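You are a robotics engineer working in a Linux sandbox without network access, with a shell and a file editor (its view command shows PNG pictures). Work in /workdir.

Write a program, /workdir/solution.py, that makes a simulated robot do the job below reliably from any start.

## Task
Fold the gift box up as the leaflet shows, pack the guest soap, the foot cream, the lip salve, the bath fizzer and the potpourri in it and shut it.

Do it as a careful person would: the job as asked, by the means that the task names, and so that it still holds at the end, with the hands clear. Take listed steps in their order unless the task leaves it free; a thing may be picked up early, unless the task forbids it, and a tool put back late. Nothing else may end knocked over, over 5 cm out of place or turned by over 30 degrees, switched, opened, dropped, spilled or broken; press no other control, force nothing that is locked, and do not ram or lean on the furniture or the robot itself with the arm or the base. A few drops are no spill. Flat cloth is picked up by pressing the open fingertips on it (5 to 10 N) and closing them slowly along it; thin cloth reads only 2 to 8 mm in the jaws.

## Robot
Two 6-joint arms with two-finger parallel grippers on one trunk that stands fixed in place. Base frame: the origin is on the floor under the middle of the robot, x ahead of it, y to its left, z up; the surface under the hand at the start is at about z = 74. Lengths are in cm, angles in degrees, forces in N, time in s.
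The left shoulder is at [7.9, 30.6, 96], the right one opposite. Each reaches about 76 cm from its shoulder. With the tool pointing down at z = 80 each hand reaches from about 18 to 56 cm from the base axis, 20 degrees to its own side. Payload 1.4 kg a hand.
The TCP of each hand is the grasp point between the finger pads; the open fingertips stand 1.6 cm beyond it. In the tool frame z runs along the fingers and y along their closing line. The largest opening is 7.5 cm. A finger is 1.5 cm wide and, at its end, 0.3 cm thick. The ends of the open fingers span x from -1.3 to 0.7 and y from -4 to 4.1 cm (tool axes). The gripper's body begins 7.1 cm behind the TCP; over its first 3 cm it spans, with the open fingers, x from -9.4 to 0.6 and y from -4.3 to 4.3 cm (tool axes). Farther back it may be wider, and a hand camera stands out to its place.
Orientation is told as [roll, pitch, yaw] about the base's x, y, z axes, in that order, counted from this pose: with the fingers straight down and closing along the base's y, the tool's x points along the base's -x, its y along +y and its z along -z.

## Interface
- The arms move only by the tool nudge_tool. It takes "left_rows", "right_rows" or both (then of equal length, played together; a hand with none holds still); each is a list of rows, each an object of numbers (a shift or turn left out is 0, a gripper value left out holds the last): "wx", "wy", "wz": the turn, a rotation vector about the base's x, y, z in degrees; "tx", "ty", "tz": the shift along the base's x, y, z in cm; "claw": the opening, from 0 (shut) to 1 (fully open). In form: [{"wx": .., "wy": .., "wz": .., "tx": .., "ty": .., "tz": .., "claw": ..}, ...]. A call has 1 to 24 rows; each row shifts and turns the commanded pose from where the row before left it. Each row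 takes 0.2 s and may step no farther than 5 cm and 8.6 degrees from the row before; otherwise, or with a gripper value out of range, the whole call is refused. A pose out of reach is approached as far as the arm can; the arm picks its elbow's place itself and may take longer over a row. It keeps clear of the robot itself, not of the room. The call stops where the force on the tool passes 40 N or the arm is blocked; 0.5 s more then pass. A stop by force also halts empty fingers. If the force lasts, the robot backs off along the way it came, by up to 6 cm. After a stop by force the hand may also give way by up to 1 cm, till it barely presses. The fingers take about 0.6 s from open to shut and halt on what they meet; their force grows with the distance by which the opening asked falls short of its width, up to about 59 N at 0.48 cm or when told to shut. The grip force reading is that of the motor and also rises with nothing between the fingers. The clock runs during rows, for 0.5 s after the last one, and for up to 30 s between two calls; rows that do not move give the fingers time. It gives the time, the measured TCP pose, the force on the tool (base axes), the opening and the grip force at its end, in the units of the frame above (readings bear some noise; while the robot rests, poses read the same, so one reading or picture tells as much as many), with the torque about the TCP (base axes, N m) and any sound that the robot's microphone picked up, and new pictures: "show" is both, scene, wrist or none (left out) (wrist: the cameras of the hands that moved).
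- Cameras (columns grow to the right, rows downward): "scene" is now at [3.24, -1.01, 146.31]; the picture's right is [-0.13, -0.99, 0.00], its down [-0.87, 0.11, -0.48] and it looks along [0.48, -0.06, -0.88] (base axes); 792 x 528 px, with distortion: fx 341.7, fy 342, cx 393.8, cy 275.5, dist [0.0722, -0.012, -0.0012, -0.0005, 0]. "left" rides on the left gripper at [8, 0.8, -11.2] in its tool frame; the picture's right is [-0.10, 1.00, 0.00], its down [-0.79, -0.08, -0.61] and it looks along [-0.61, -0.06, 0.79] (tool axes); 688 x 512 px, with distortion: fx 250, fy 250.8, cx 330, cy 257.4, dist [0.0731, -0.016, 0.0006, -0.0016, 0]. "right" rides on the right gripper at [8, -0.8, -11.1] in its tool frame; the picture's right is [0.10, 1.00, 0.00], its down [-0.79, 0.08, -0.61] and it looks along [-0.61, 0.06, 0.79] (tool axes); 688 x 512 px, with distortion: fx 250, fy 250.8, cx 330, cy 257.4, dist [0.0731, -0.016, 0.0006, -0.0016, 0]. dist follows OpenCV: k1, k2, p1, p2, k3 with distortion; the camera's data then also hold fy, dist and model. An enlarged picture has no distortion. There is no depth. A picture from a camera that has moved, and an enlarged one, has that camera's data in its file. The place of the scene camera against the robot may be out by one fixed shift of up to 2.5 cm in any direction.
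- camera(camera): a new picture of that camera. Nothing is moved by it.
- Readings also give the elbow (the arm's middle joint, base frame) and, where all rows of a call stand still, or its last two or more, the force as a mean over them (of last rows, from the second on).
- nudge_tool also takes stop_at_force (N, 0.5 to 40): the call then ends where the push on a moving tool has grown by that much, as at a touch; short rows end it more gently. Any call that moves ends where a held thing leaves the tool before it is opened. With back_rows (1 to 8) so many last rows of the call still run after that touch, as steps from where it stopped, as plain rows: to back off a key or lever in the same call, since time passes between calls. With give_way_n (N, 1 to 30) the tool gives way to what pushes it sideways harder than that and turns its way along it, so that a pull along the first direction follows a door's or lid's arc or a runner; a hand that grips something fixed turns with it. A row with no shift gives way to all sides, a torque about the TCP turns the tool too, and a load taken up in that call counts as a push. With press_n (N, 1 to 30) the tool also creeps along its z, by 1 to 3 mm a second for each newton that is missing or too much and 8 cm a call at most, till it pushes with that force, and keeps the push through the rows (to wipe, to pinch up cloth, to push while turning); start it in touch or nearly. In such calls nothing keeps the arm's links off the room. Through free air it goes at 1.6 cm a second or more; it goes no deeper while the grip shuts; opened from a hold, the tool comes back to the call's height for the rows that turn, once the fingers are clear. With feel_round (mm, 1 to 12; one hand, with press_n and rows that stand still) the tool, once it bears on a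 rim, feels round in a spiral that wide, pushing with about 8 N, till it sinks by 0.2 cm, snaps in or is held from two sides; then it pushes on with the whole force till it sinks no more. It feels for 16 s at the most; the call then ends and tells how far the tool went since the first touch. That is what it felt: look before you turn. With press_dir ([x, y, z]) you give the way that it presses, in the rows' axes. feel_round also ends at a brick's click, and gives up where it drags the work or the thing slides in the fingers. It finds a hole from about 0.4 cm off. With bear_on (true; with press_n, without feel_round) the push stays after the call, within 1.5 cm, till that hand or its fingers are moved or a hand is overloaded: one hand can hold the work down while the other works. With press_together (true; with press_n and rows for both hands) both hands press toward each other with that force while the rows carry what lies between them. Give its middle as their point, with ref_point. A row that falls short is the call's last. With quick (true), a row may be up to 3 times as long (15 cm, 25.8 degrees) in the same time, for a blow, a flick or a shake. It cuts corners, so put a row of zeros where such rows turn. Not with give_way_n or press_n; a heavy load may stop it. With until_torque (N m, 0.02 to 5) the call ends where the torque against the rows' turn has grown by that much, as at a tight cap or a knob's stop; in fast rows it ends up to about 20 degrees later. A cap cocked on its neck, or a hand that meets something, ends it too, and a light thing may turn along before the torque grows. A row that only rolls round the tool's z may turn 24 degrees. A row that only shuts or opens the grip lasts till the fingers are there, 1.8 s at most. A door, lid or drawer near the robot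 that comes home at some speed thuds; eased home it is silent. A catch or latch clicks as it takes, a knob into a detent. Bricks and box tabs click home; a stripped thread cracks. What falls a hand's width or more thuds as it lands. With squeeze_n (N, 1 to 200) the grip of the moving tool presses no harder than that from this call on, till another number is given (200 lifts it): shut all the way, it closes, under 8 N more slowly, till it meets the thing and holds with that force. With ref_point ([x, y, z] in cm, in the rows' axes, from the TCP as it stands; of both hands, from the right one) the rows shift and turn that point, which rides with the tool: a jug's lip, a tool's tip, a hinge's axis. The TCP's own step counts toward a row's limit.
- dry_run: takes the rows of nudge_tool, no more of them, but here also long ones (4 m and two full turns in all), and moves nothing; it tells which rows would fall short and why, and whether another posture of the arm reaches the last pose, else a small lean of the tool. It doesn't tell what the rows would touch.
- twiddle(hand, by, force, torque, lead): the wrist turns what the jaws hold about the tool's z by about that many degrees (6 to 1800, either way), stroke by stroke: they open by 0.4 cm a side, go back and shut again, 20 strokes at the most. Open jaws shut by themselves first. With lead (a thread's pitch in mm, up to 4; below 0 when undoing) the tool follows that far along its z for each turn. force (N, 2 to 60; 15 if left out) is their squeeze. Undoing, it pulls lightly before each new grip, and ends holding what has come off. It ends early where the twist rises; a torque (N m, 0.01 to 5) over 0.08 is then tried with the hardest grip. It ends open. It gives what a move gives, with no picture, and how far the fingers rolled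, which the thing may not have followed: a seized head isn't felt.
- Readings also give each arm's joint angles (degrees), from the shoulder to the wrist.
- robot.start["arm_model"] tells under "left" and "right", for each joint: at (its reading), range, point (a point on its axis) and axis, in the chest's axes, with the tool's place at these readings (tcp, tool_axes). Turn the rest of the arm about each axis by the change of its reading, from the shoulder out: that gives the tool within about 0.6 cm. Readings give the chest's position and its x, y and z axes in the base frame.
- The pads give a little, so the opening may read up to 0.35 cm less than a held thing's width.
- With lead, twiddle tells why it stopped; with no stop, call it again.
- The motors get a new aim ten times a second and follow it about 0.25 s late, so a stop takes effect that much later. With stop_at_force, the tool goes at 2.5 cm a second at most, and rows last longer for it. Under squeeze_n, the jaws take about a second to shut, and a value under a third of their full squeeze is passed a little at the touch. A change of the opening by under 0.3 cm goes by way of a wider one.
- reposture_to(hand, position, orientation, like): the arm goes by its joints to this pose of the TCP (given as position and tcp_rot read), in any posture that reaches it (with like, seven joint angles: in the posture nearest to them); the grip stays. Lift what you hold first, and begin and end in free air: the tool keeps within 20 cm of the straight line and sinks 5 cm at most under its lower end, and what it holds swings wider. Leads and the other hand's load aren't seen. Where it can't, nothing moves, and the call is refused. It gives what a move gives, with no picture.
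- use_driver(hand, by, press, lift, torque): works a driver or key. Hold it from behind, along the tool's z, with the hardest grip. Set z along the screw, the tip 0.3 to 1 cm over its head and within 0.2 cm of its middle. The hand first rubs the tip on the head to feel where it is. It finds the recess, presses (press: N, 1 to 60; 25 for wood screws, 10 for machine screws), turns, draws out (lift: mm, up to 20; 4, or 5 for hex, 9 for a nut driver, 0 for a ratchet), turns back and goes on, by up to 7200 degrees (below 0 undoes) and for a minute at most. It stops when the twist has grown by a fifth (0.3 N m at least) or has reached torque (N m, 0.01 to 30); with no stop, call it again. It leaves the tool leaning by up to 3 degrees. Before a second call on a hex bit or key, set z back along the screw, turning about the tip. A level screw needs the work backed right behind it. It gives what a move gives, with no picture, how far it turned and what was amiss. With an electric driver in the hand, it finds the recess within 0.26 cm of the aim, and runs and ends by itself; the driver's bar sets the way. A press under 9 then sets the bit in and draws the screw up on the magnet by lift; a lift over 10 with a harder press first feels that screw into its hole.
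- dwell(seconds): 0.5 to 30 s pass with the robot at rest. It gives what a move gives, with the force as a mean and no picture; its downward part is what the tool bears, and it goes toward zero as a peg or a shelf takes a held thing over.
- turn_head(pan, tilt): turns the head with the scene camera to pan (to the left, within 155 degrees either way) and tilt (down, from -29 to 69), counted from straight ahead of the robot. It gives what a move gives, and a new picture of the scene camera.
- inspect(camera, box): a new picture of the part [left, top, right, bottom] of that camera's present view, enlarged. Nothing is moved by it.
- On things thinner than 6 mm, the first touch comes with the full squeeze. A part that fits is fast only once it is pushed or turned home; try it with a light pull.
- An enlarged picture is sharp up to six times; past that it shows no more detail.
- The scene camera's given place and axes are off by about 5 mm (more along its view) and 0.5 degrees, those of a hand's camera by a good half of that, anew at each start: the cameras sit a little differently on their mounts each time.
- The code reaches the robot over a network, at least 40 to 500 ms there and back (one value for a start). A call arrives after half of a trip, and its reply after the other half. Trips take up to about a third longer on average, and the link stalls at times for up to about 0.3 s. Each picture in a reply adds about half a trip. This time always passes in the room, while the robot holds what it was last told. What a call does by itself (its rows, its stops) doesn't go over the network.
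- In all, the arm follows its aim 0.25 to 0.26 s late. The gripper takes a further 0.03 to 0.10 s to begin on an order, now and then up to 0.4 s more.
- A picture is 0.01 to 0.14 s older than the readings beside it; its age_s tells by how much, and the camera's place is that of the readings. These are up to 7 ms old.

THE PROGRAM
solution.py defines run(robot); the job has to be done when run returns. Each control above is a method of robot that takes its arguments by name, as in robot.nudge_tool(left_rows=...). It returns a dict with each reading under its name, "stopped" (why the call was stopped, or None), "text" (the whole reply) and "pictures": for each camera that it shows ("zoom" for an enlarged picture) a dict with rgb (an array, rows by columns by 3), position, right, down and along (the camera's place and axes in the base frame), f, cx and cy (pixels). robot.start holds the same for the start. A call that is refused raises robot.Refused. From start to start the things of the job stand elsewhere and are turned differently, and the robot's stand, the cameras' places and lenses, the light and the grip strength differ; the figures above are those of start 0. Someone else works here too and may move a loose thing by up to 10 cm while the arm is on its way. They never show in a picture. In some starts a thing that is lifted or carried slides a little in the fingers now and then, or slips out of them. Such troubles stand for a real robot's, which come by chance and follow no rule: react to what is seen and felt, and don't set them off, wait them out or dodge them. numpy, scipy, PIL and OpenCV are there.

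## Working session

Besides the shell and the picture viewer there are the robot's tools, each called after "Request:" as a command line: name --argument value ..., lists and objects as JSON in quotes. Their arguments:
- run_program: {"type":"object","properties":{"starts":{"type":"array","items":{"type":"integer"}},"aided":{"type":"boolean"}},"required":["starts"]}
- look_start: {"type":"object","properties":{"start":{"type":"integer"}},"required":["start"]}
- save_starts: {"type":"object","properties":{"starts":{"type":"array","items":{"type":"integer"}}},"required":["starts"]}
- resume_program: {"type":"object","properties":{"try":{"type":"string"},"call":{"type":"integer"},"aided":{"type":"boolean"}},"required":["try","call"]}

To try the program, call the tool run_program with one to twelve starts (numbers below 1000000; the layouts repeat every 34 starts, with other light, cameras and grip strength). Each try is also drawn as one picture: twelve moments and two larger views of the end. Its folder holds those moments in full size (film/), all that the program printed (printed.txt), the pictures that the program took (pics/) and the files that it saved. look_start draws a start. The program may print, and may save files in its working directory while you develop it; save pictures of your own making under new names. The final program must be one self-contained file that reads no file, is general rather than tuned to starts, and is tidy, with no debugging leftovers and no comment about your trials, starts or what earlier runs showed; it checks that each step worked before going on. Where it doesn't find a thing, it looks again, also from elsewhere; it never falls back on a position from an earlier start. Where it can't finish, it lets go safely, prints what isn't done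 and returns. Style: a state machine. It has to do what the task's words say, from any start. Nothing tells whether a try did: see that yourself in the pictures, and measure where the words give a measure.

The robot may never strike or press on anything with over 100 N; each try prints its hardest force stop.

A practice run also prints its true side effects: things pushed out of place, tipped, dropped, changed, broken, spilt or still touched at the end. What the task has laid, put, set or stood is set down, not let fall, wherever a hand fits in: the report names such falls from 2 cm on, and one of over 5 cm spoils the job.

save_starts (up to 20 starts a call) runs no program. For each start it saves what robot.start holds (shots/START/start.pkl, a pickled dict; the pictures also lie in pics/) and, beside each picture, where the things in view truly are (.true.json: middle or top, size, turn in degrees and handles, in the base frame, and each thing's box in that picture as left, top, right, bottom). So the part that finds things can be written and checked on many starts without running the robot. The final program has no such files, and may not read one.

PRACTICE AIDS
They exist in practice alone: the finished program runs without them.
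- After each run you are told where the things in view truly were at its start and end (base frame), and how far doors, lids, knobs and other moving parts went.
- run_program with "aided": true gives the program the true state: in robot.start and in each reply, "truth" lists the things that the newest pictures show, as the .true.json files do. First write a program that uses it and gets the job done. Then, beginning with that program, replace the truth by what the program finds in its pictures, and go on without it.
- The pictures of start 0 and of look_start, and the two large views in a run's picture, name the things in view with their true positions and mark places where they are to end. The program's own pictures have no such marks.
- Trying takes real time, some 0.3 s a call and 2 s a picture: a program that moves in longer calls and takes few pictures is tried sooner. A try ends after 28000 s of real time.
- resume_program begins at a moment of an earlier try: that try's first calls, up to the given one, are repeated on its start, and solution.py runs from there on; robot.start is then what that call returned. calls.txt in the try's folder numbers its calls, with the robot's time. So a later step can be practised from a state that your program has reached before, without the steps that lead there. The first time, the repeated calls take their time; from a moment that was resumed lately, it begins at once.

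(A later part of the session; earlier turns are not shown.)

```bash
cd /workdir && cat bench.py folding.py
```

```text
from sight import *


# ---------------------------------------------------------------- the bench

TRAY = [name for name in PANELS if name.endswith(('base', 'side', 'ear', 'front', 'top', 'inner'))]


class Bench:
    """What is known of the things on the table, and the moves and looks that all steps share."""

    def __init__(self, robot):
        self.robot, self.body = robot, Body(robot)
        self.eyes = Eyes(self.body)
        self.move, self.travel, self.wait = self.body.move, self.body.travel, self.body.wait
        self.box = self.edge = self.fore = self.aft = self.picture = None
        self.angles = dict.fromkeys(PANELS, 0)
        self.items = [Item('potpourri', (5, 4.5, 2), (.02, .3), (.08, 1), (4.3, 4.7), X),
                      Item('bath fizzer', (4.8, 4.8, 2), (-1, -.07), (.02, 1), (-4.4, 4.6)),
                      Item('lip salve', (4.2, 4.2, 1.7), (.27, 1), (-.2, .1), (-1, -.1), top_only=True),
                      Item('guest soap', (5.8, 4, 2), (-1, -.06), (-1, -.08), (4.8, -3.3), Y),
                      Item('foot cream', (7.8, 3, 2), (-.03, .16), (-1, -.28), (-2.8, -4.9), X)]

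    def station(self, x, y=0):
        """The box standing square at x, and by y toward the side of its lid."""
        return Frame(x, y * self.box.hand, 0, self.box.hand)

    def stands_at(self, goal, reach, swing):
        off = self.box.place - goal.place
        return np.hypot(*off[:2]) < reach and abs(off[2]) < swing

    def look(self):
        """Find the box again; where that fails, look wider."""
        shape = Shape(self.angles)
        names = TRAY if self.angles['back'] else PANELS
        for spread, margin in ((3, 28), (12, 70)):
            self.picture = self.eyes.close(self.box.at(shape.edges()), margin)
            steps = np.arange(-spread, spread + .1, .75)
            box = self.picture.search(self.box, shape, steps, 3 * steps, .6, names)[0]
            box, share = self.picture.locate(box, shape, (1, .5, .3), names)
            if share > .35:
                self.box = box
                return
        raise Trouble('the box is not to be seen')

    def measure(self, ranges):
        """Take the angles of hinges that hang together, {hinge: (low, high)}, from the last look."""
        names = list(ranges)
        for name, panel in PANELS.items():
            if panel.parent in names and name not in names:
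                names.append(name)
        choices = [np.arange(low, high + 1, 3) for low, high in ranges.values()]
        for gap in (.45, .15):
            choices = [{**self.angles, **dict(zip(ranges, values))} for values in itertools.product(*choices)]
            self.angles = self.picture.best_angles(self.box, choices, names, gap)
            choices = [self.angles[name] + np.arange(-6, 7) for name in ranges]

    def rise(self, arm, height):
        """Ease off and lift the hand to at least this height over the table."""
        self.move({arm: [Aim(force=ZERO), Aim(arm.tip + max(0, TABLE + height - arm.tip[2]) * UP)]}, step=2.5)

    def park(self, *arms):
        self.travel({arm: Aim([22, 45 * arm.side, 99], turn(UP * 45 * arm.side) @ TOOL_DOWN) for arm in arms or self.body.arms})

    def pressing(self, arm, point, least):
        """Shut fingers on the flat card, leaning away from the shoulder by as little more as it takes to reach."""
        outward = arm.outward(point)
        for lean in range(least, 46, 5):
            R = tool_axes(between(-UP, outward, lean), -outward)
            if arm.reaches(point, R):
                return point + UP * (CARD / 2 + .9 * sind(lean)), R
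        raise Trouble('the box is out of reach')

    def press(self, poses, force):
        """Set the fingertips down at {arm: (tip, R)} and bear on them."""
        self.travel({arm: Aim(tip + 8 * UP, R, 0) for arm, (tip, R) in poses.items()}, squeeze_n=200)
        self.move({arm: [Aim(tip + UP)] for arm, (tip, _) in poses.items()})
        self.move({arm: [Aim(tip), Aim(force=force)] for arm, (tip, _) in poses.items()}, step=.4)

    def hold(self, arm, x, y, lean, brace=ZERO):
        """Hold the box down."""
        self.press({arm: self.pressing(arm, self.box.at([x, y, 0]), lean)}, self.box.axes @ brace - 15 * UP)

    def slide(self, goal):
        """Slide the card to the goal under a fingertip of each hand, making up for what they slip."""
        points = {self.fore: -11.5 * Y, self.aft: 21 * Y}
        self.press({arm: self.pressing(arm, self.box.at(point), 5) for arm, point in points.items()}, -10 * UP)
        for _ in range(4):
            paths = {}
            for arm, point in points.items():
                shift = goal.at(point) - self.box.at(point)
                pull = 3 * shift / max(2, np.linalg.norm(shift))
                paths[arm] = [Aim(force=pull - 10 * UP), Aim(*self.pressing(arm, np.r_[(arm.tip + shift)[:2], TABLE], 5)), STAY]
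            self.move(paths, step=1)
            self.box = self.box.moved(.8 * (goal.place - self.box.place))
            self.look()
            if self.stands_at(goal, .7, 2):
                break
        self.move({arm: [Aim(arm.seen_tip, force=ZERO), Aim(arm.seen_tip + 9 * UP)] for arm in points})

    def carry(self, arm, goal):
        """Slide the box, which goes with this hand, to the goal."""
        spin = turn(UP * (goal.place - self.box.place)[2])
        self.move({arm: [Aim(goal.centre + spin @ (arm.tip - self.box.centre), spin @ arm.R), STAY]}, step=.8, swing=2.5)
        self.box = goal

    def grip(self, arm, aim, low, high):
        """Bring the open jaws over the card and shut them on it."""
        self.move({arm: [aim, STAY, Aim(width=0), STAY, STAY]}, step=1.5, squeeze_n=200)
        if not low < arm.opening < high:
            raise Trouble('the card is not in the jaws')

    def release(self, arm, width=3, distance=8):
        """Ease off, open the jaws and draw them back off the card."""
        self.move({arm: [Aim(force=ZERO), Aim(width=width), STAY, STAY, Aim(arm.tip - distance * arm.R[:, 2])]})
from bench import *


# ---------------------------------------------------------------- folding

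SIGN = {'near': -1, 'far': 1, 'front': -1, 'back': 1}


class Section:
    """Hand poses in an upright plane across a hinge. Tilt moves the wrist outward, lean toward the camera's side."""

    def __init__(self, box, out, camera, offset, lean):
        self.box, self.out, self.camera, self.offset, self.lean = box, out, camera, offset, lean

    def way(self, angle):
        return between(self.out, UP, angle)

    def middle(self, point, tilt, width=None, force=None):
        """The middle between the fingertips at the point."""
        back = self.way(90 - tilt)
        return self.box.aim(self.offset + point + back * .9 * sind(self.lean), -between(back, self.camera, self.lean),
                            self.camera, width, force)

    def outer(self, point, tilt, width, force=None, lean=None, twist=0):
        """The corner of the outer fingertip at the point."""
        lean = self.lean if lean is None else lean
        back, camera = self.way(90 - tilt), between(self.camera, self.way(-tilt), twist)
        across, edge = between(self.way(-tilt), -self.camera, twist), between(camera, -back, lean)
        return self.box.aim(self.offset + point + .9 * edge - across * width / 2, -between(back, camera, lean), edge, width, force)

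    def inner(self, point, tilt, width, force):
        """The inner fingertip at the point."""
        return self.middle(point + self.way(-tilt) * width / 2, tilt, width, force)


class Folding(Bench):
    """The strokes that fold the card."""

    def catch(self, arm, section, reach, radius, push):
        """Rock a fingertip under the edge of the flat card. Gives the hand's poses along the arc of that edge."""
        out, rocked = section.out, dict(lean=-5, twist=10)
        start = out * (reach + 1.3)
        self.travel({arm: section.outer(start + 6 * UP, 7, OPEN, **rocked)}, squeeze_n=200)
        self.move({arm: [section.outer(start + UP, 7, OPEN, **rocked)]})
        self.move({arm: [section.outer(start - .2 * UP, 7, OPEN, **rocked), Aim(force=-3 * UP),
                         section.outer(out * (reach - 1) - .2 * UP, 7, OPEN, -2 * UP - push * out, **rocked), STAY]}, step=.4)
        pivot = out * (min(self.box.local(arm.seen_tip) @ out + 3.5, reach) - radius)

        def on_arc(slope, tilt, depth, squeeze, width, force, **pose):
            point = pivot + section.way(slope) * (radius - squeeze) - section.way(90 - tilt) * depth
            return section.outer(point, tilt, width, force, **pose)

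        force, slope = .5 * UP - push * out, 90 / radius
        self.move({arm: [on_arc(0, 7, .15, 1, OPEN, force, **rocked), on_arc(slope, 7, .15, 1, OPEN, force, **rocked),
                         on_arc(slope, 9, .15, 1, OPEN, force, twist=10), on_arc(2 * slope, 12, .15, 1, OPEN, force)]}, step=.6)
        return on_arc

    def lift_side(self, arm, section, slope, tilt):
        """Tip the card up by the edge of a side and take that side in the jaws."""
        on_arc = self.catch(arm, section, SIDE_END, SIDE_END + HALF_WIDTH, 4)
        force, light = UP - 4 * section.out, -2 * section.way(-tilt)
        self.move({arm: [on_arc(20, 14, .3, .5, OPEN, force), on_arc(30, 16, .5, 0, 6, force)]}, step=.8)
        self.move({arm: [on_arc(slope, tilt, 2.6, 0, 3.5, light)]}, step=.8)
        self.move({arm: [on_arc(slope, tilt, 2.6, 0, 0, light), STAY, STAY, STAY]})
        if arm.opening < .06:
            raise Trouble('the side slipped off the finger')

    def roll_side(self, arm, section, hinge):
        """Turn the side in the jaws over until it keeps its crease, and let it go."""
        def held(angle, lift=0):
            return section.middle(hinge + (CARD + lift) * UP + section.way(angle) * 1.9, 90 - angle, 0, ZERO)

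        self.move({arm: [held(77, 3), held(92)]})
        self.move({arm: [held(115), held(137)]})
        self.wait(3)
        self.move({arm: [held(100), held(78, 1.5)]})
        self.release(arm, 2)

    def take_wall(self, arm, place):
        """Grip a standing side from above."""
        out, angle = SIGN[place] * X, self.angles[place + ' side']
        end = Y if arm is self.aft else -Y
        section = Section(self.box, out, end, ZERO, 22)

        def held(radius, width=None):
            return section.middle(HALF_WIDTH * out + section.way(angle) * radius, 5, width)

        self.travel({arm: held(9, 5)})
        self.grip(arm, held(2.2), .06, .7)

    def push_over(self, arm, place, force):
        """Press a side far inward with a fingertip, so that it springs back to upright."""
        out, end = SIGN[place] * X, SIGN[place] * Y
        section, hinge = Section(self.box, out, end, 4 * end, 15), HALF_WIDTH * out

        def against(angle, push):
            point = hinge + section.way(angle) * 3.4 + section.way(angle - 90) * .15 + .3 * out
            return section.middle(point, 0, 0, push * section.way(angle + 90))

        outside = hinge + out * (WALL * cosd(self.angles[place + ' side']) + 1.8)
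        self.travel({arm: section.middle(outside + 8 * UP, 0, 0)})
        self.move({arm: [section.middle(outside + 3.4 * UP, 0), against(90, 2), against(110, 4), against(130, 6),
                         against(150, force), STAY]}, step=1)
        self.wait(8)
        self.move({arm: [against(150, 4), against(120, 2), against(90, 0), section.middle(hinge + 1.8 * out + 3.4 * UP, 0),
                         section.middle(hinge + 1.8 * out + 10 * UP, 0)]}, step=1.5)

    def turn_ear(self, arm, place, end, top):
        """Grip an ear from above and swing it in to the top angle."""
        out, along = SIGN[place] * X, SIGN[end] * Y
        corner, rest = HALF_WIDTH * out + 8.82 * along, self.angles[f'{place} {end} ear']
        first, radius = (max(rest, 0), 3.7) if place == 'far' else (max(rest, 20), 3)

        def held(angle, height=2.9, width=None, jaws=None):
            return self.box.aim(corner + height * UP + between(along, -out, angle) * radius, -UP,
                                SIGN[place] * between(along, -out, angle if jaws is None else jaws), width)

        self.travel({arm: held(rest - 8, 9, 4.5, first)})
        self.move({arm: [held(rest - 8, 2.9, 4.5, first), STAY]}, step=1.2)
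        self.grip(arm, held(first, width=0), .06, .7)
        self.move({arm: [held(angle) for angle in np.linspace(first, top, 12)[1:]]})
        self.wait(3)
        self.move({arm: [held(angle) for angle in np.linspace(top, 90, 5)[1:]]})
        self.release(arm, 2.5, 7)

    def raise_front(self, arm):
        """Sweep the front wall up and push its inner part over the ears."""
        section = Section(self.box, -Y, -X, .9 * X, 22)
        on_arc = self.catch(arm, section, FRONT_END, FRONT_END - HALF_DEPTH, 5)
        self.move({arm: [on_arc(30, 10, .3, .5, 6, 4 * Y + UP), on_arc(50, 5, .3, 0, 4, 3 * Y + UP)]}, step=.8)
        self.move({arm: [on_arc(70, 0, .3, 0, 3, 2.5 * Y), on_arc(88, 0, .5, 0, 3, 2.5 * Y)]}, step=.8)
        section, hinge = Section(self.box, -Y, -X, ZERO, 0), -HALF_DEPTH * Y

        def over(angle, push):
            rim = .68 * np.clip((angle - 60) / 30, 0, 1)
            point = hinge + WALL * UP + rim * Y + section.way(90 + angle) * (3.8 - rim) + section.way(angle) * .15
            return section.middle(point + 2 * Y, 0, 4, -push * section.way(angle))

        self.move({arm: [over(15, 3), over(30, 5)]}, step=.8)
        self.move({arm: [over(45, 5.5), over(60, 5.5), over(75, 6), over(90, 8)]}, step=.8)
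        self.wait(6)
        self.move({arm: [over(60, 2), over(30, 0), over(0, 0), section.middle(hinge - 2.5 * Y + 9 * UP, 0),
                         section.middle(hinge - 2.5 * Y + 13 * UP, 0)]}, step=1.2)

    def roll_front(self, arm):
        """Draw the creased inner wall down inside the front wall and pinch the two together."""
        section = Section(self.box, -Y, -X, ZERO, 0)

        def at(y, z, tilt, width=5, force=ZERO):
            return section.inner((y - HALF_DEPTH) * Y + z * UP, tilt, width, force)

        self.travel({arm: at(-5.5, 13, 15)}, squeeze_n=200)
        self.move({arm: [at(-5, 7, 15), at(-2.5, 7, 15), at(0, 7.2, 15, 5, 1.5 * Y), at(2.8, 6.4, 15, 5, 2 * Y - 2 * UP)]}, step=.9)
        self.move({arm: [at(3.6, 5.1, 15, 5, -6 * UP), STAY, at(3.5, 3.8, 10, 4.2, -10 * UP), STAY, at(2.9, 2.6, 5, 3.4, -9 * UP),
                         STAY, at(2, 1.9, 0, 2.4, -6 * UP), STAY]}, step=.4)
        self.move({arm: [at(.35, 1.5, 0, 0, -3 * UP), STAY]}, step=.4)
        self.wait(3)
        doubled = .6 < arm.opening < 1.3
        self.release(arm, 4, 10)
        return doubled

    def seat_front(self, arm, force):
        """Press on the rim of the front wall until its tabs go home."""
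        self.travel({arm: self.box.aim([0, -8.9, 10], [0, .1, -1], -Y, OPEN)})
        self.move({arm: [self.box.aim([0, -8.9, 6.1])]})
        self.move({arm: [self.box.aim([0, -8.9, 5.2]), Aim(force=-force * UP), STAY]}, step=.4)
        self.rise(arm, 10)

    def take_front(self, arm):
        """Grip the front wall from above."""
        self.travel({arm: self.box.aim([-2, -8.85, 9], between(-UP, X, 30), -X, 5)})
        self.grip(arm, self.box.aim([-2, -8.85, 2.3]), .55, 1.3)

    def raise_lid(self, arm, holder):
        """Tip the box to get a finger under the flap, then crease the back wall and the lid."""
        section = Section(self.box, Y, -X, 2.9 * X, 18)
        self.travel({arm: section.outer((FLAP_END + 1.5) * Y + 6 * UP, 35, OPEN)}, squeeze_n=200)
        self.move({arm: [section.outer((FLAP_END + 1.5) * Y + .6 * UP, 35, OPEN)]})
        tip, R = holder.tip, holder.R
        pitch, heel = turn(np.cross(self.box.axes @ Y, UP) * 9), self.box.at(-9.3 * Y)
        self.move({holder: [Aim(force=UP), Aim(heel + pitch @ (tip - heel) + UP, pitch @ R), STAY]}, swing=4)
        self.move({arm: [section.outer((FLAP_END - 2.5) * Y + .6 * UP, 35, OPEN)]}, step=1)
        self.move({arm: [section.outer((FLAP_END - 2) * Y + 2 * UP, 35, OPEN)], holder: [Aim(tip, R), Aim(force=-10 * UP)]},
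                  step=1, swing=4)

        def under(slope, tilt, width, force):
            return section.outer(11 * Y + section.way(slope) * 24.6 - section.way(90 - tilt) * 2.2, tilt, width, force)

        self.move({arm: [under(20, 35, OPEN, -2 * Y), under(35, 40, OPEN, -2 * Y)]}, step=1.2)
        self.grip(arm, under(45, 40, 0, ZERO), .06, 1.2)
        section = Section(self.box, Y, -X, 2 * X, 20)

        def held(back, lid, force=None):
            hand = min(lid, 100)
            point = HALF_DEPTH * Y + WALL * section.way(back) + 17 * section.way(lid) + 2 * section.way(hand)
            return section.middle(point, 90 - hand, None, force)

        self.move({arm: [held(55, 70), held(75, 90), held(90, 112)]})
        self.wait(6)
        self.move({arm: [held(65, 112, -6 * section.way(112)), held(42, 108, -7 * section.way(108))]}, step=.8)
        self.wait(4)
        self.move({arm: [held(45, 78, ZERO)]})
        self.release(arm, 5, 5)

    def turn_wing(self, arm, place, top):
        """Grip a wing from the flap's end and swing it in to the top angle."""
        out, rest = SIGN[place] * X, self.angles[place + ' wing']
        first, lift = (max(rest, 0), 5) if place == 'far' else (max(rest, 20), 0)

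        def held(angle, distance=12.5, width=None, jaws=None):
            back = self.angles['back'] + lift * max(0, angle - first) / (top - first)
            lid = back + self.angles['lid']
            up_lid, inward = between(Y, UP, lid), between(Y, UP, lid + 90)
            point = 8.2 * out + HALF_DEPTH * Y + WALL * between(Y, UP, back) + distance * up_lid + 3 * between(out, inward, angle)
            return self.box.aim(point, -up_lid, -between(out, inward, angle if jaws is None else jaws), width)

        self.travel({arm: held(rest, 24, 6, first)})
        self.move({arm: [held(rest, 12.5, 6, first), STAY]}, step=1.5)
        self.grip(arm, held(first, width=0), .06, .7)
        self.move({arm: [held(angle) for angle in np.linspace(first, top, 12)[1:]]})
        self.wait(7)
        self.move({arm: [held(angle) for angle in np.linspace(top, 88, 6)[1:]]})
        self.release(arm, 1.5, 11.5)

    def turn_flap(self, arm, swing):
        """Grip the flap and swing it toward the box."""
        section, back, lid = Section(self.box, Y, -X, ZERO, 15), self.angles['back'], self.angles['back'] + self.angles['lid']

        def held(angle, radius=1.8, width=None):
            sag = 15 * max(0, angle - self.angles['flap']) / (swing - self.angles['flap'])
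            point = HALF_DEPTH * Y + WALL * section.way(back - sag) + LID * section.way(lid - sag) + radius * section.way(lid + angle)
            return section.middle(point, 90 - lid - angle, width)

        self.travel({arm: held(self.angles['flap'], 8, 6)})
        self.grip(arm, held(self.angles['flap']), .06, .7)
        self.move({arm: [held(angle) for angle in np.linspace(self.angles['flap'], swing, 6)[1:]]})
        self.angles['flap'] = 50
        self.move({arm: [held(50)]})
        self.release(arm, 3, 6)

    def shut_lid(self):
        """Push the back wall up and the lid down with one hand, while a finger of the other guides the flap in."""
        fore, aft = self.fore, self.aft
        behind, ahead = Section(self.box, Y, -X, ZERO, 12), Section(self.box, -Y, -X, ZERO, 12)

        def back(y, z, tilt, force=ZERO):
            return behind.middle(y * Y + (z - .3) * UP - behind.way(-tilt) * OPEN / 2, tilt, OPEN, force)

        def front(y, z, tilt, force=ZERO):
            return ahead.middle(y * Y + (z - .2) * UP, tilt, 0, force)

        self.travel({fore: front(-13, 8, 45), aft: back(34, 9, 55)}, squeeze_n=200)
        self.move({fore: [front(-11, 3, 45), front(-9.8, 3, 45)], aft: [back(25, 5, 55), back(22, 3, 55)]})
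        self.move({aft: [back(19.8, 2.7, 55), back(16.4, 3.6, 55, -2 * Y), back(13.4, 3.9, 55, -2.5 * Y), back(10, 3.7, 55, -3 * Y - UP)],
                   fore: [STAY, front(-9.8, 3, 45, 2 * Y), STAY, front(-9.8, 3, 45, 3 * Y)]}, step=.8)
        self.move({aft: [back(9.8, 3.7, 41, -3 * Y - 4 * UP), STAY]}, swing=3)
        self.wait(3)
        self.move({fore: [front(-14, 4, 40), front(-13, 7, 0)], aft: [back(9.8, 3.7, 41, -Y - 4 * UP)]})
        self.move({fore: [front(-11, 7, 0), front(-9.7, 6.2, 0, 4 * Y - UP), front(-6.5, 5.7, 10, 6 * Y - UP), STAY],
                   aft: [STAY, back(9.8, 3.7, 41, -4 * Y - UP), back(9.8, 3.7, 41, -6 * Y - UP)]}, step=.5)
        self.move({aft: [back(9.8, 3.7, 18, -5 * Y - 10 * UP), STAY]}, swing=2)
        self.move({fore: [front(-10, 6.5, 10), front(-10, 11, 10), front(-6.5, 11, 20)], aft: [back(9.8, 3.7, 18, -Y - 8 * UP)]})
        self.move({fore: [front(-6.5, 5.4, 20, -8 * UP), STAY]}, step=.6)
        self.wait(5)
        self.move({aft: [back(9.8, 3.7, 18), back(12.4, 7, 24), back(14, 14, 24)]})
        self.move({fore: [front(-6.5, 5.4, 20), front(-6.5, 14, 20)]})
```

```bash
cd /workdir && cat packing.py
```

```text
from bench import *


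# ---------------------------------------------------------------- the things to pack

GRIP_HEIGHT = .35


class Grip:
    """A way to hold an item: the fingers lean toward the heading, and the jaws close across it."""

    def __init__(self, item, across, lean):
        self.item, self.across, self.lean = item, across, lean
        self.width = item.size[1 if across % 180 == 0 else 0]
        self.rise = UP * (GRIP_HEIGHT + .9 * sind(lean))

    def axes(self, heading):
        way = between(X, Y, heading)
        return tool_axes(between(-UP, way, self.lean), -way)

    def hand_room(self, spots, heading, opening, obstacles):
        """For each spot, how far the nearest obstacle is from the fingers and the camera."""
        points = (obstacles - (spots + self.rise)[:, None]) @ self.axes(heading)
        x, y, height = points[..., 0], abs(points[..., 1]), -points[..., 2]
        fingers = np.maximum.reduce([-height, x - .95, (-1 - .9 * height - x) * .74,
                                     y - np.minimum(opening / 2 + .3 + .025 * height ** 2, 4.8)])
        return np.minimum(fingers, np.linalg.norm(points - CAMERA, axis=-1) - 2.8).min(1)

    def item_room(self, spots, heading, obstacles):
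        """For each spot, how far the nearest obstacle is from the item."""
        points = ((obstacles - spots[:, None]) @ turn(UP * (heading - self.across)))[..., :2]
        if self.item.round:
            return np.linalg.norm(points, axis=-1).min(1) - self.width / 2
        return (abs(points) - self.item.size[:2] / 2).max(-1).min(1)


class Packing(Bench):
    """Finds, picks up and sets down the five items."""

    def seek(self, item):
        """Look for an item where it was, then with the arms out of the way and the head turned."""
        if item.centre is not None and self.spot_in(item, self.eyes.close(item.centre[None], 65), item.centre):
            return
        self.park()
        if not any(self.spot_in(item, self.eyes.wide(pan)) for pan in (0, 25, -25)):
            raise Trouble(f'the {item.name} is not to be seen')

    def spot_in(self, item, picture, near=None):
        found = item.find(picture, TABLE, near)
        if found and self.over_base(item.centre):
            item.find(picture, TABLE + CARD, near)
        return found

    def over_base(self, point):
        return abs(self.box.local(point)[:2]).max() < HALF_WIDTH

    def is_packed(self, item):
        rim = self.box.local(item.rim())
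        return abs(rim[:, 0]).max() < 7.6 and -7.3 < rim[:, 1].min() and rim[:, 1].max() < 8

    def obstacles(self, item):
        """Points on the other items and on those parts of the card that stand up."""
        card = self.box.at(Shape(self.angles).surface())
        others = [other.centre + (other.rim() - other.centre) * share + UP * z
                  for other in self.items if other is not item for share, z in ((1, 1), (1, other.size[2]), (.5, other.size[2]))]
        return np.concatenate([card[card[:, 2] > TABLE + 1], *others])

    def plan(self, arm, item, spots, costs, lengthwise, leans, room):
        """The best grip, its heading, and the spot and heading for setting down, or None."""
        obstacles, picks = self.obstacles(item), []
        acrosses = [0] if item.round else [0, 180] if item.size[0] > 6.2 else [0, 90, 180, 270]
        for across, lean in itertools.product(acrosses, leans):
            grip = Grip(item, across, lean)
            for skew in range(0, 360, 15) if item.round else (0, -12, 12, -24, 24):
                heading = item.yaw + across + skew
                straight = between(X, Y, heading) @ arm.outward(item.centre)
                free = grip.hand_room(item.centre[None], heading, grip.width + 1.6, obstacles)[0]
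                if straight > -.3 and free > -.4:
                    cost = lean / 60 - straight / 2 - min(free, 1.2) + grip.width / 5 + (0 if item.round else abs(skew) / 15)
                    picks.append((cost, heading, grip))
        settings = {}
        for _, heading, grip in sorted(picks, key=lambda pick: pick[0]):
            if arm.reaches(item.centre + grip.rise, grip.axes(heading)):
                if grip not in settings:
                    settings[grip] = self.setting(arm, grip, spots, costs, lengthwise, room, obstacles)
                if settings[grip]:
                    return grip, heading, *settings[grip]
        return None

    def setting(self, arm, grip, spots, costs, lengthwise, room, obstacles):
        """The best spot and heading for setting an item down from this grip, or None."""
        obstacles = obstacles[((obstacles > spots.min(0) - 18) & (obstacles < spots.max(0) + 18)).all(1)]
        obstacles = np.vstack([obstacles, ZERO])
        headings = np.arange(0, 360, 15) if lengthwise is None else bearing(lengthwise) + grip.across + np.array([0, 180])
        choices = []
        for heading in headings:
            straight = between(X, Y, heading) @ arm.outward(spots.mean(0))
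            if straight > (.6 if lengthwise is None else -.2):
                free = np.minimum(grip.item_room(spots, heading, obstacles[obstacles[:, 2] < TABLE + 9]),
                                  grip.hand_room(spots, heading, grip.width + .6, obstacles))
                choices += [(cost - min(gap, room) - straight, heading, spot)
                            for spot, cost, gap in zip(spots, costs, free) if gap > room / 3 - .3]
        for _, heading, spot in sorted(choices, key=lambda choice: choice[0])[:150]:
            if arm.reaches(spot + grip.rise, grip.axes(heading)):
                return spot, heading
        return None

    def transfer(self, arm, grip, heading, spot, last_heading):
        """Pick an item up and set it down. Tells whether it was still where it had been seen."""
        item, seen, yaw = grip.item, grip.item.centre, grip.item.yaw
        obstacles = self.obstacles(item)
        opening = grip.width + 1.6
        opening = min(OPEN, opening + np.clip(grip.hand_room(seen[None], heading, opening, obstacles)[0], -.6, 1.6))
        self.fly(arm, seen + 8 * UP, grip.axes(heading), opening, obstacles)
        if not self.spot_in(item, self.eyes.hand(arm), seen):
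            item.centre = None
            return False
        spin = 0 if item.round else (item.yaw - yaw + 45) % 90 - 45
        if np.linalg.norm(item.centre - seen) > 2 or abs(spin) > 12:
            return False
        tip, R = item.centre + grip.rise, grip.axes(heading + spin)
        self.move({arm: [Aim(tip + 6 * UP, R), Aim(tip + 2.5 * UP)]})
        self.move({arm: [Aim(tip), STAY, Aim(width=0)] + 5 * [STAY]}, step=.7, squeeze_n=20)
        if not -.7 < arm.opening - grip.width < 1:
            raise Trouble(f'the {item.name} is not in the jaws')
        self.move({arm: [Aim(tip + 2 * UP)]}, step=1)
        tip, R = spot + grip.rise, grip.axes(last_heading)
        self.fly(arm, tip + UP * (7 if self.over_base(spot) else 2), R, 0, obstacles)
        slide = ZERO
        if grip.lean <= 25 and item.find(self.eyes.hand(arm), arm.seen_tip[2] - grip.rise[2], arm.seen_tip):
            way = between(X, Y, last_heading)
            slide = way * np.clip((item.centre - arm.seen_tip) @ way, -2, 2)
        tip = tip - slide
        self.move({arm: [Aim(arm.tip - slide), Aim(tip + 1.5 * UP)]}, step=1.2)
        self.move({arm: [Aim(tip), Aim(force=-2 * UP), STAY, Aim(force=ZERO)]}, step=.4)
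        self.move({arm: [Aim(width=arm.opening + 1.1), STAY, STAY, STAY, Aim(tip + 3 * UP)]}, step=1)
        item.centre, item.yaw = spot, last_heading - grip.across
        self.rise(arm, 9)
        return True

    def fly(self, arm, tip, R, width, obstacles):
        """Travel to a pose no higher than it takes to clear what lies on the way."""
        poses = [arm.chain.forward(q)[:2] for q in np.linspace(arm.q, arm.chain.posture(tip, R)[0], 14)]
        tops = [obstacles[np.linalg.norm((obstacles - at - turned @ part)[:, :2], axis=1) < 6.5, 2].max(initial=TABLE)
                - (turned @ part)[2] + below for at, turned in poses[1:-1] for part, below in ((ZERO, 2.4), (CAMERA, 4))]
        level = max(tops)
        if arm.tip[2] < level:
            self.move({arm: [Aim(np.r_[arm.tip[:2], level])]})
        self.travel({arm: Aim(np.r_[tip[:2], max(level, tip[2])], R, width)})
        if tip[2] < level:
            self.move({arm: [Aim(tip)]})

    def set_aside(self, arm, item, spots):
        """Move an item to the nearest free one of these spots on the table."""
        costs = np.linalg.norm(spots - item.centre, axis=1) / 15
        plan = len(spots) and self.plan(arm, item, spots, costs, None, (0, 10, 20, 25, 30, 35, 40, 45), 3.5)
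        if not plan:
            raise Trouble(f'no way to move the {item.name}')
        return self.transfer(arm, *plan)

    def plan_packing(self, item):
        spots = grid(np.arange(-6, 6.1, .5), np.arange(-6, 6.1, .5), 0) + item.spot % .5
        half = item.size[:2] / 2 if item.lengthwise is not Y else item.size[1::-1] / 2
        spots = spots[(abs(spots[:, :2] - [0, .3]) + half < 6.95).all(1)]
        lengthwise = None if item.round else self.box.axes @ item.lengthwise
        return self.plan(self.fore, item, self.box.at(spots), np.linalg.norm(spots - item.spot, axis=1) * .6,
                         lengthwise, (10, 15, 20, 25), .8)
```

```bash
cd /workdir && cat job.py
```

```text
from folding import *
from packing import *


# ---------------------------------------------------------------- the job

class Job(Folding, Packing):
    """The state machine. Each state does one step, checks it and names the state that follows."""

    TRIES = {'clear': 14, 'drag': 12, 'hand_over': 10, 'pack': 24, 'wings': 8}

    def __init__(self, robot):
        super().__init__(robot)
        self.state, self.tries, self.squared = 'survey', {}, set()

    def advance(self):
        """Run one state. Tells whether to go on."""
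        self.tries[self.state] = self.tries.get(self.state, 0) + 1
        if self.tries[self.state] > self.TRIES.get(self.state, 6):
            return False
        try:
            self.state = getattr(self, self.state)()
        except (Trouble, self.robot.Refused) as trouble:
            print(f'{self.state}: {trouble}')
            self.let_go()
        return self.state != 'done'

    def let_go(self):
        """Free both hands from whatever they touch and take them out of the way."""
        arms = sorted(self.body.arms, key=lambda arm: -arm.tip[2])
        for step, arm in itertools.product((self.back_off, self.park), arms):
            try:
                step(arm)
            except (Trouble, self.robot.Refused):
                arm.restart()

    def back_off(self, arm):
        self.release(arm, min(OPEN, arm.opening + 2), 5)
        self.rise(arm, 14)

    @property
    def home(self):
        """Where the box stands for most of the work."""
        return self.station(max(37, self.edge + 7), 1)

    @property
    def first_place(self):
        """Where a finger gets at the near edge of the blank: well on the table, or standing out over it."""
        return self.station(max(37, self.edge + (17 if self.edge < 26.5 else 10.5)))

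    def find_blank(self):
        picture, flat = self.eyes.wide(), Shape({})
        outlines = picture.blobs(picture.pink > .6, TABLE)
        if not outlines or cv2.contourArea(outlines[0]) < 500:
            raise Trouble('the blank is not to be seen')
        moments = cv2.moments(outlines[0])
        middle = np.array([moments['m10'], moments['m01'], 0]) / moments['m00']
        yaw = np.degrees(np.arctan2(-2 * moments['mu11'], moments['mu02'] - moments['mu20'])) / 2
        guesses = [Frame(*(middle - 6.5 * hand * between(Y, -X, yaw))[:2], yaw, hand) for hand in (1, -1)]
        found = [picture.search(guess, flat, np.arange(-4, 4.1, .5), np.arange(-8, 9, 2), .7) for guess in guesses]
        self.box = max(found, key=lambda pair: pair[1])[0]

    def survey(self):
        self.park()
        self.find_blank()
        if self.eyes.level(self.box) < .6:
            raise Trouble('the blank does not look as it should')
        self.find_blank()
        self.edge = self.eyes.ahead.table_edge()
        self.aft, self.fore = self.body.arms[::self.box.hand]
        for item in self.items:
            if not self.spot_in(item, self.eyes.ahead):
                self.seek(item)
        return 'calibrate'

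    def calibrate(self):
        """Fit each arm's errors to the way its camera sees the blank."""
        for arm in self.body.arms:
            self.look()
            before, own = self.box, np.array([1, arm.side, 1])
            views = []
            for tip, along, camera in (([38, 12, 92], -UP, Y - X), ([38, 5, 82], -UP, Y - X), ([38, 5, 82], [.5, -.5, -1], Y - X),
                                       ([38, 9, 82], -UP, -X), ([38, 9, 82], [.2, -.7, -1], -X), ([47, 10, 82], -UP, Y),
                                       ([30, 5, 82], [0, -.3, -1], Y), ([42, 28, 88], [0, -.4, -1], Y)):
                self.travel({arm: Aim(own * tip, tool_axes(own * along, own * camera), 0 if views else OPEN)})
                if not views:
                    self.eyes.find_fingertips(arm)
                views.append(self.eyes.hand_pose(arm, self.box))
            self.park()
            self.look()
            if not self.stands_at(before, .4, 1) or not arm.calibrate([view for view in views if view]):
                raise Trouble('the views of the blank do not agree')
        return 'clear'

    def crowded(self, points, margin):
        """Which points lie where the blank or the folding hands will come."""
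        goal = self.first_place
        zones = [(self.box.moved((goal.place - self.box.place) * t), (SIDE_END, FRONT_END, FLAP_END)) for t in np.linspace(0, 1, 12)]
        zones += [(place, (16.5, 25, 41)) for place in (goal, self.home, self.station(34.5))]
        inside = np.zeros(len(points), bool)
        for frame, (side, front, back) in zones:
            x, y, _ = frame.local(points).T
            inside |= (abs(x) < side + margin) & (y > -front - margin) & (y < back + margin)
        return inside

    def clear(self):
        """Move one item that lies in the way to the side."""
        for item in self.items:
            if self.crowded(item.rim(), .7).any():
                self.seek(item)
                arm = self.body.arms[int(item.centre[1] < 0)]
                spots = grid(np.arange(max(30, self.edge + 5), 62, 1.5), arm.side * np.arange(36, 51.1, 1.5), TABLE)
                self.set_aside(arm, item, spots[~self.crowded(spots, 2.2 + np.hypot(*item.size[:2]) / 2)])
                self.park(arm)
                self.seek(item)
                return 'clear'
        return 'drag'

    def drag(self):
        """Slide the blank under two fingertips until it lies square in front of the robot."""
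        self.park()
        self.look()
        goal = self.first_place
        if self.stands_at(goal, 1.2, 4):
            return 'near_side'
        self.slide(goal)
        return 'drag'

    def near_side(self):
        self.look()
        if not self.stands_at(self.first_place, 1.4, 5):
            return 'drag'
        self.hold(self.aft, 11.5, 7, 15, -2 * X)
        section = Section(self.box, -X, -Y, -3 * Y, 22)
        self.lift_side(self.fore, section, 35, 25)
        self.rise(self.aft, 6)
        self.move({self.aft: [Aim(self.aft.tip + self.box.axes @ [-4, 15, 10])]}, step=3)
        self.roll_side(self.fore, section, (max(37, self.edge + 10.5) - self.box.centre[0] - HALF_WIDTH) * X)
        self.angles['near side'] = 75
        return 'far_side'

    def far_side(self):
        self.park()
        self.look()
        self.measure({'near side': (0, 100)})
        if self.angles['near side'] < 45:
            return 'near_side'
        self.take_wall(self.fore, 'near')
        self.carry(self.fore, self.station(34.5, 2))
        self.move({self.fore: [Aim(force=-(12 if self.edge < 24 else 0) * UP + 2 * X)]})
        self.look()
        section = Section(self.box, X, Y, 6 * Y, 22)
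        self.lift_side(self.aft, section, 42, 16)
        self.release(self.fore, 3, 4)
        self.rise(self.fore, 12)
        self.park(self.fore)
        self.roll_side(self.aft, section, (self.home.centre[0] - self.box.centre[0] + HALF_WIDTH) * X)
        self.angles['far side'] = 75
        return 'square_sides'

    def check_tray(self):
        """Look at the sides and ears with both hands out of the way, and bring the box back if it has strayed."""
        self.park()
        self.look()
        for place in ('near', 'far'):
            self.measure({place + ' side': (0, 105)})
            for end in ('front', 'back'):
                self.measure({f'{place} {end} ear': (-30, 120)})
            self.measure({place + ' side': (0, 105)})
        if self.angles['near side'] > 60 and not self.stands_at(self.home, 3, 8):
            self.take_wall(self.fore, 'near')
            self.carry(self.fore, self.home)
            self.release(self.fore)
            self.park()
            self.look()

    def square_sides(self):
        """Bring each side up to a right angle."""
        self.check_tray()
        for place, arm, holder in (('near', self.fore, self.aft), ('far', self.aft, self.fore)):
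            angle, sign = self.angles[place + ' side'], SIGN[place]
            if angle < 45:
                return place + '_side'
            if angle < 82 or place not in self.squared:
                self.hold(holder, -2 * sign, -6 * sign, 30, 2 * sign * X)
                self.push_over(arm, place, 15)
                self.rise(holder, 10)
                self.squared.add(place)
                self.angles.update({place + ' side': 87, place + ' front ear': -12, place + ' back ear': -12})
                return 'square_sides'
        return 'ears'

    def ears(self):
        """Turn in the two ears at one end."""
        self.check_tray()
        for end, arm, holder in (('back', self.aft, self.fore), ('front', self.fore, self.aft)):
            places = [place for place in ('far', 'near') if self.angles[f'{place} {end} ear'] < 78]
            if places:
                self.hold(holder, 0, -5.5 * SIGN[end], 35)
                for place in places:
                    name = f'{place} {end} ear'
                    self.turn_ear(arm, place, end, 153 if self.angles[name] < 60 else 162)
                    self.angles[name] = 87
                self.rise(holder, 10)
                return 'ears'
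        return 'front'

    def front(self):
        """Crease the front wall, or roll it in once it is creased."""
        self.park()
        self.look()
        self.measure({'front': (0, 90), 'top': (0, 90)})
        self.hold(self.aft, 0, 5.5, 35, -2 * Y)
        if self.angles['front'] < 25:
            self.raise_front(self.fore)
            self.angles.update(front=50, top=51)
            self.rise(self.aft, 12)
            return 'front'
        doubled = self.roll_front(self.fore)
        self.rise(self.aft, 12)
        if not doubled:
            raise Trouble('the inner wall did not go down')
        self.angles.update(front=90, top=80, inner=100)
        return 'lock'

    def lock(self):
        """Press the tabs of the inner wall into their slots; each clicks."""
        self.park()
        self.look()
        self.seat_front(self.fore, 10 + 3 * self.tries['lock'])
        return 'hand_over' if self.body.heard.count('click') >= 2 else 'lock'

    def hand_over(self):
        """Bring one item round to the front while the lid still lies flat."""
        for item in self.items:
            if item.centre is None or self.box.local(item.centre)[1] > -HALF_DEPTH:
                self.park()
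                self.seek(item)
                spots = self.box.at(grid(np.arange(-9, 9.1, 1.5), np.arange(-24, -14.9, 1.5), 0))
                self.set_aside(self.aft, item, spots[spots[:, 0] > max(30, self.edge + 4.5)])
                self.park()
                self.seek(item)
                return 'hand_over'
        return 'lid'

    def check_lid(self):
        """Look at the back wall, the lid, its wings and its flap, while the front wall is held."""
        if self.fore.width > 0 or self.fore.tip[2] > TABLE + WALL:
            self.park()
            self.look()
            self.take_front(self.fore)
            self.carry(self.fore, self.station(max(37, self.edge + 9.5), 1))
            self.move({self.fore: [Aim(force=-8 * UP)]})
        self.leave_lid()
        self.look()
        self.measure({'back': (0, 90), 'lid': (0, 60)})
        for name in ('near wing', 'far wing', 'flap'):
            self.measure({name: (-9, 120)})

    def leave_lid(self):
        if self.box.local(self.aft.tip)[1] < 30:
            self.move({self.aft: [Aim(self.aft.tip + self.box.axes @ [-4, 12, 1])]})
        self.park(self.aft)

    def lid(self):
        self.check_lid()
        if self.angles['back'] + self.angles['lid'] > 40:
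            return 'wings'
        self.raise_lid(self.aft, self.fore)
        self.angles.update(back=42, lid=28)
        return 'lid'

    def wings(self):
        self.check_lid()
        for place, top in (('far', 148), ('near', 155)):
            name = place + ' wing'
            if self.angles[name] < 79:
                self.turn_wing(self.aft, place, top if self.angles[name] < 55 else top + 9)
                self.angles[name] = 85
                return 'wings'
        return 'flap'

    def flap(self):
        self.check_lid()
        if self.angles['flap'] < 36:
            self.turn_flap(self.aft, 85)
            return 'flap'
        self.release(self.fore, 4, 9)
        return 'pack'

    def pack(self):
        """Put one item into the box, or first to a place from which that can be done."""
        self.park()
        self.look()
        for item in self.items:
            self.seek(item)
        for item in self.items:
            if not self.is_packed(item):
                plan = self.plan_packing(item)
                if plan:
                    self.transfer(self.fore, *plan)
                else:
                    spots = grid(np.arange(max(36, self.edge + 5), 50, 1.5), self.fore.side * np.arange(18, 45, 1.5), TABLE)
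                    self.set_aside(self.fore, item, spots[np.linalg.norm(spots - item.centre, axis=1) > 3])
                return 'pack'
        return 'shut'

    def shut(self):
        self.park()
        self.look()
        self.measure({'back': (20, 95), 'lid': (10, 100)})
        if self.angles['back'] + self.angles['lid'] > 174:
            return 'done'
        self.shut_lid()
        self.angles.update(back=88, lid=93, flap=85)
        return 'shut'


def run(robot):
    job = Job(robot)
    while job.advance():
        pass
```

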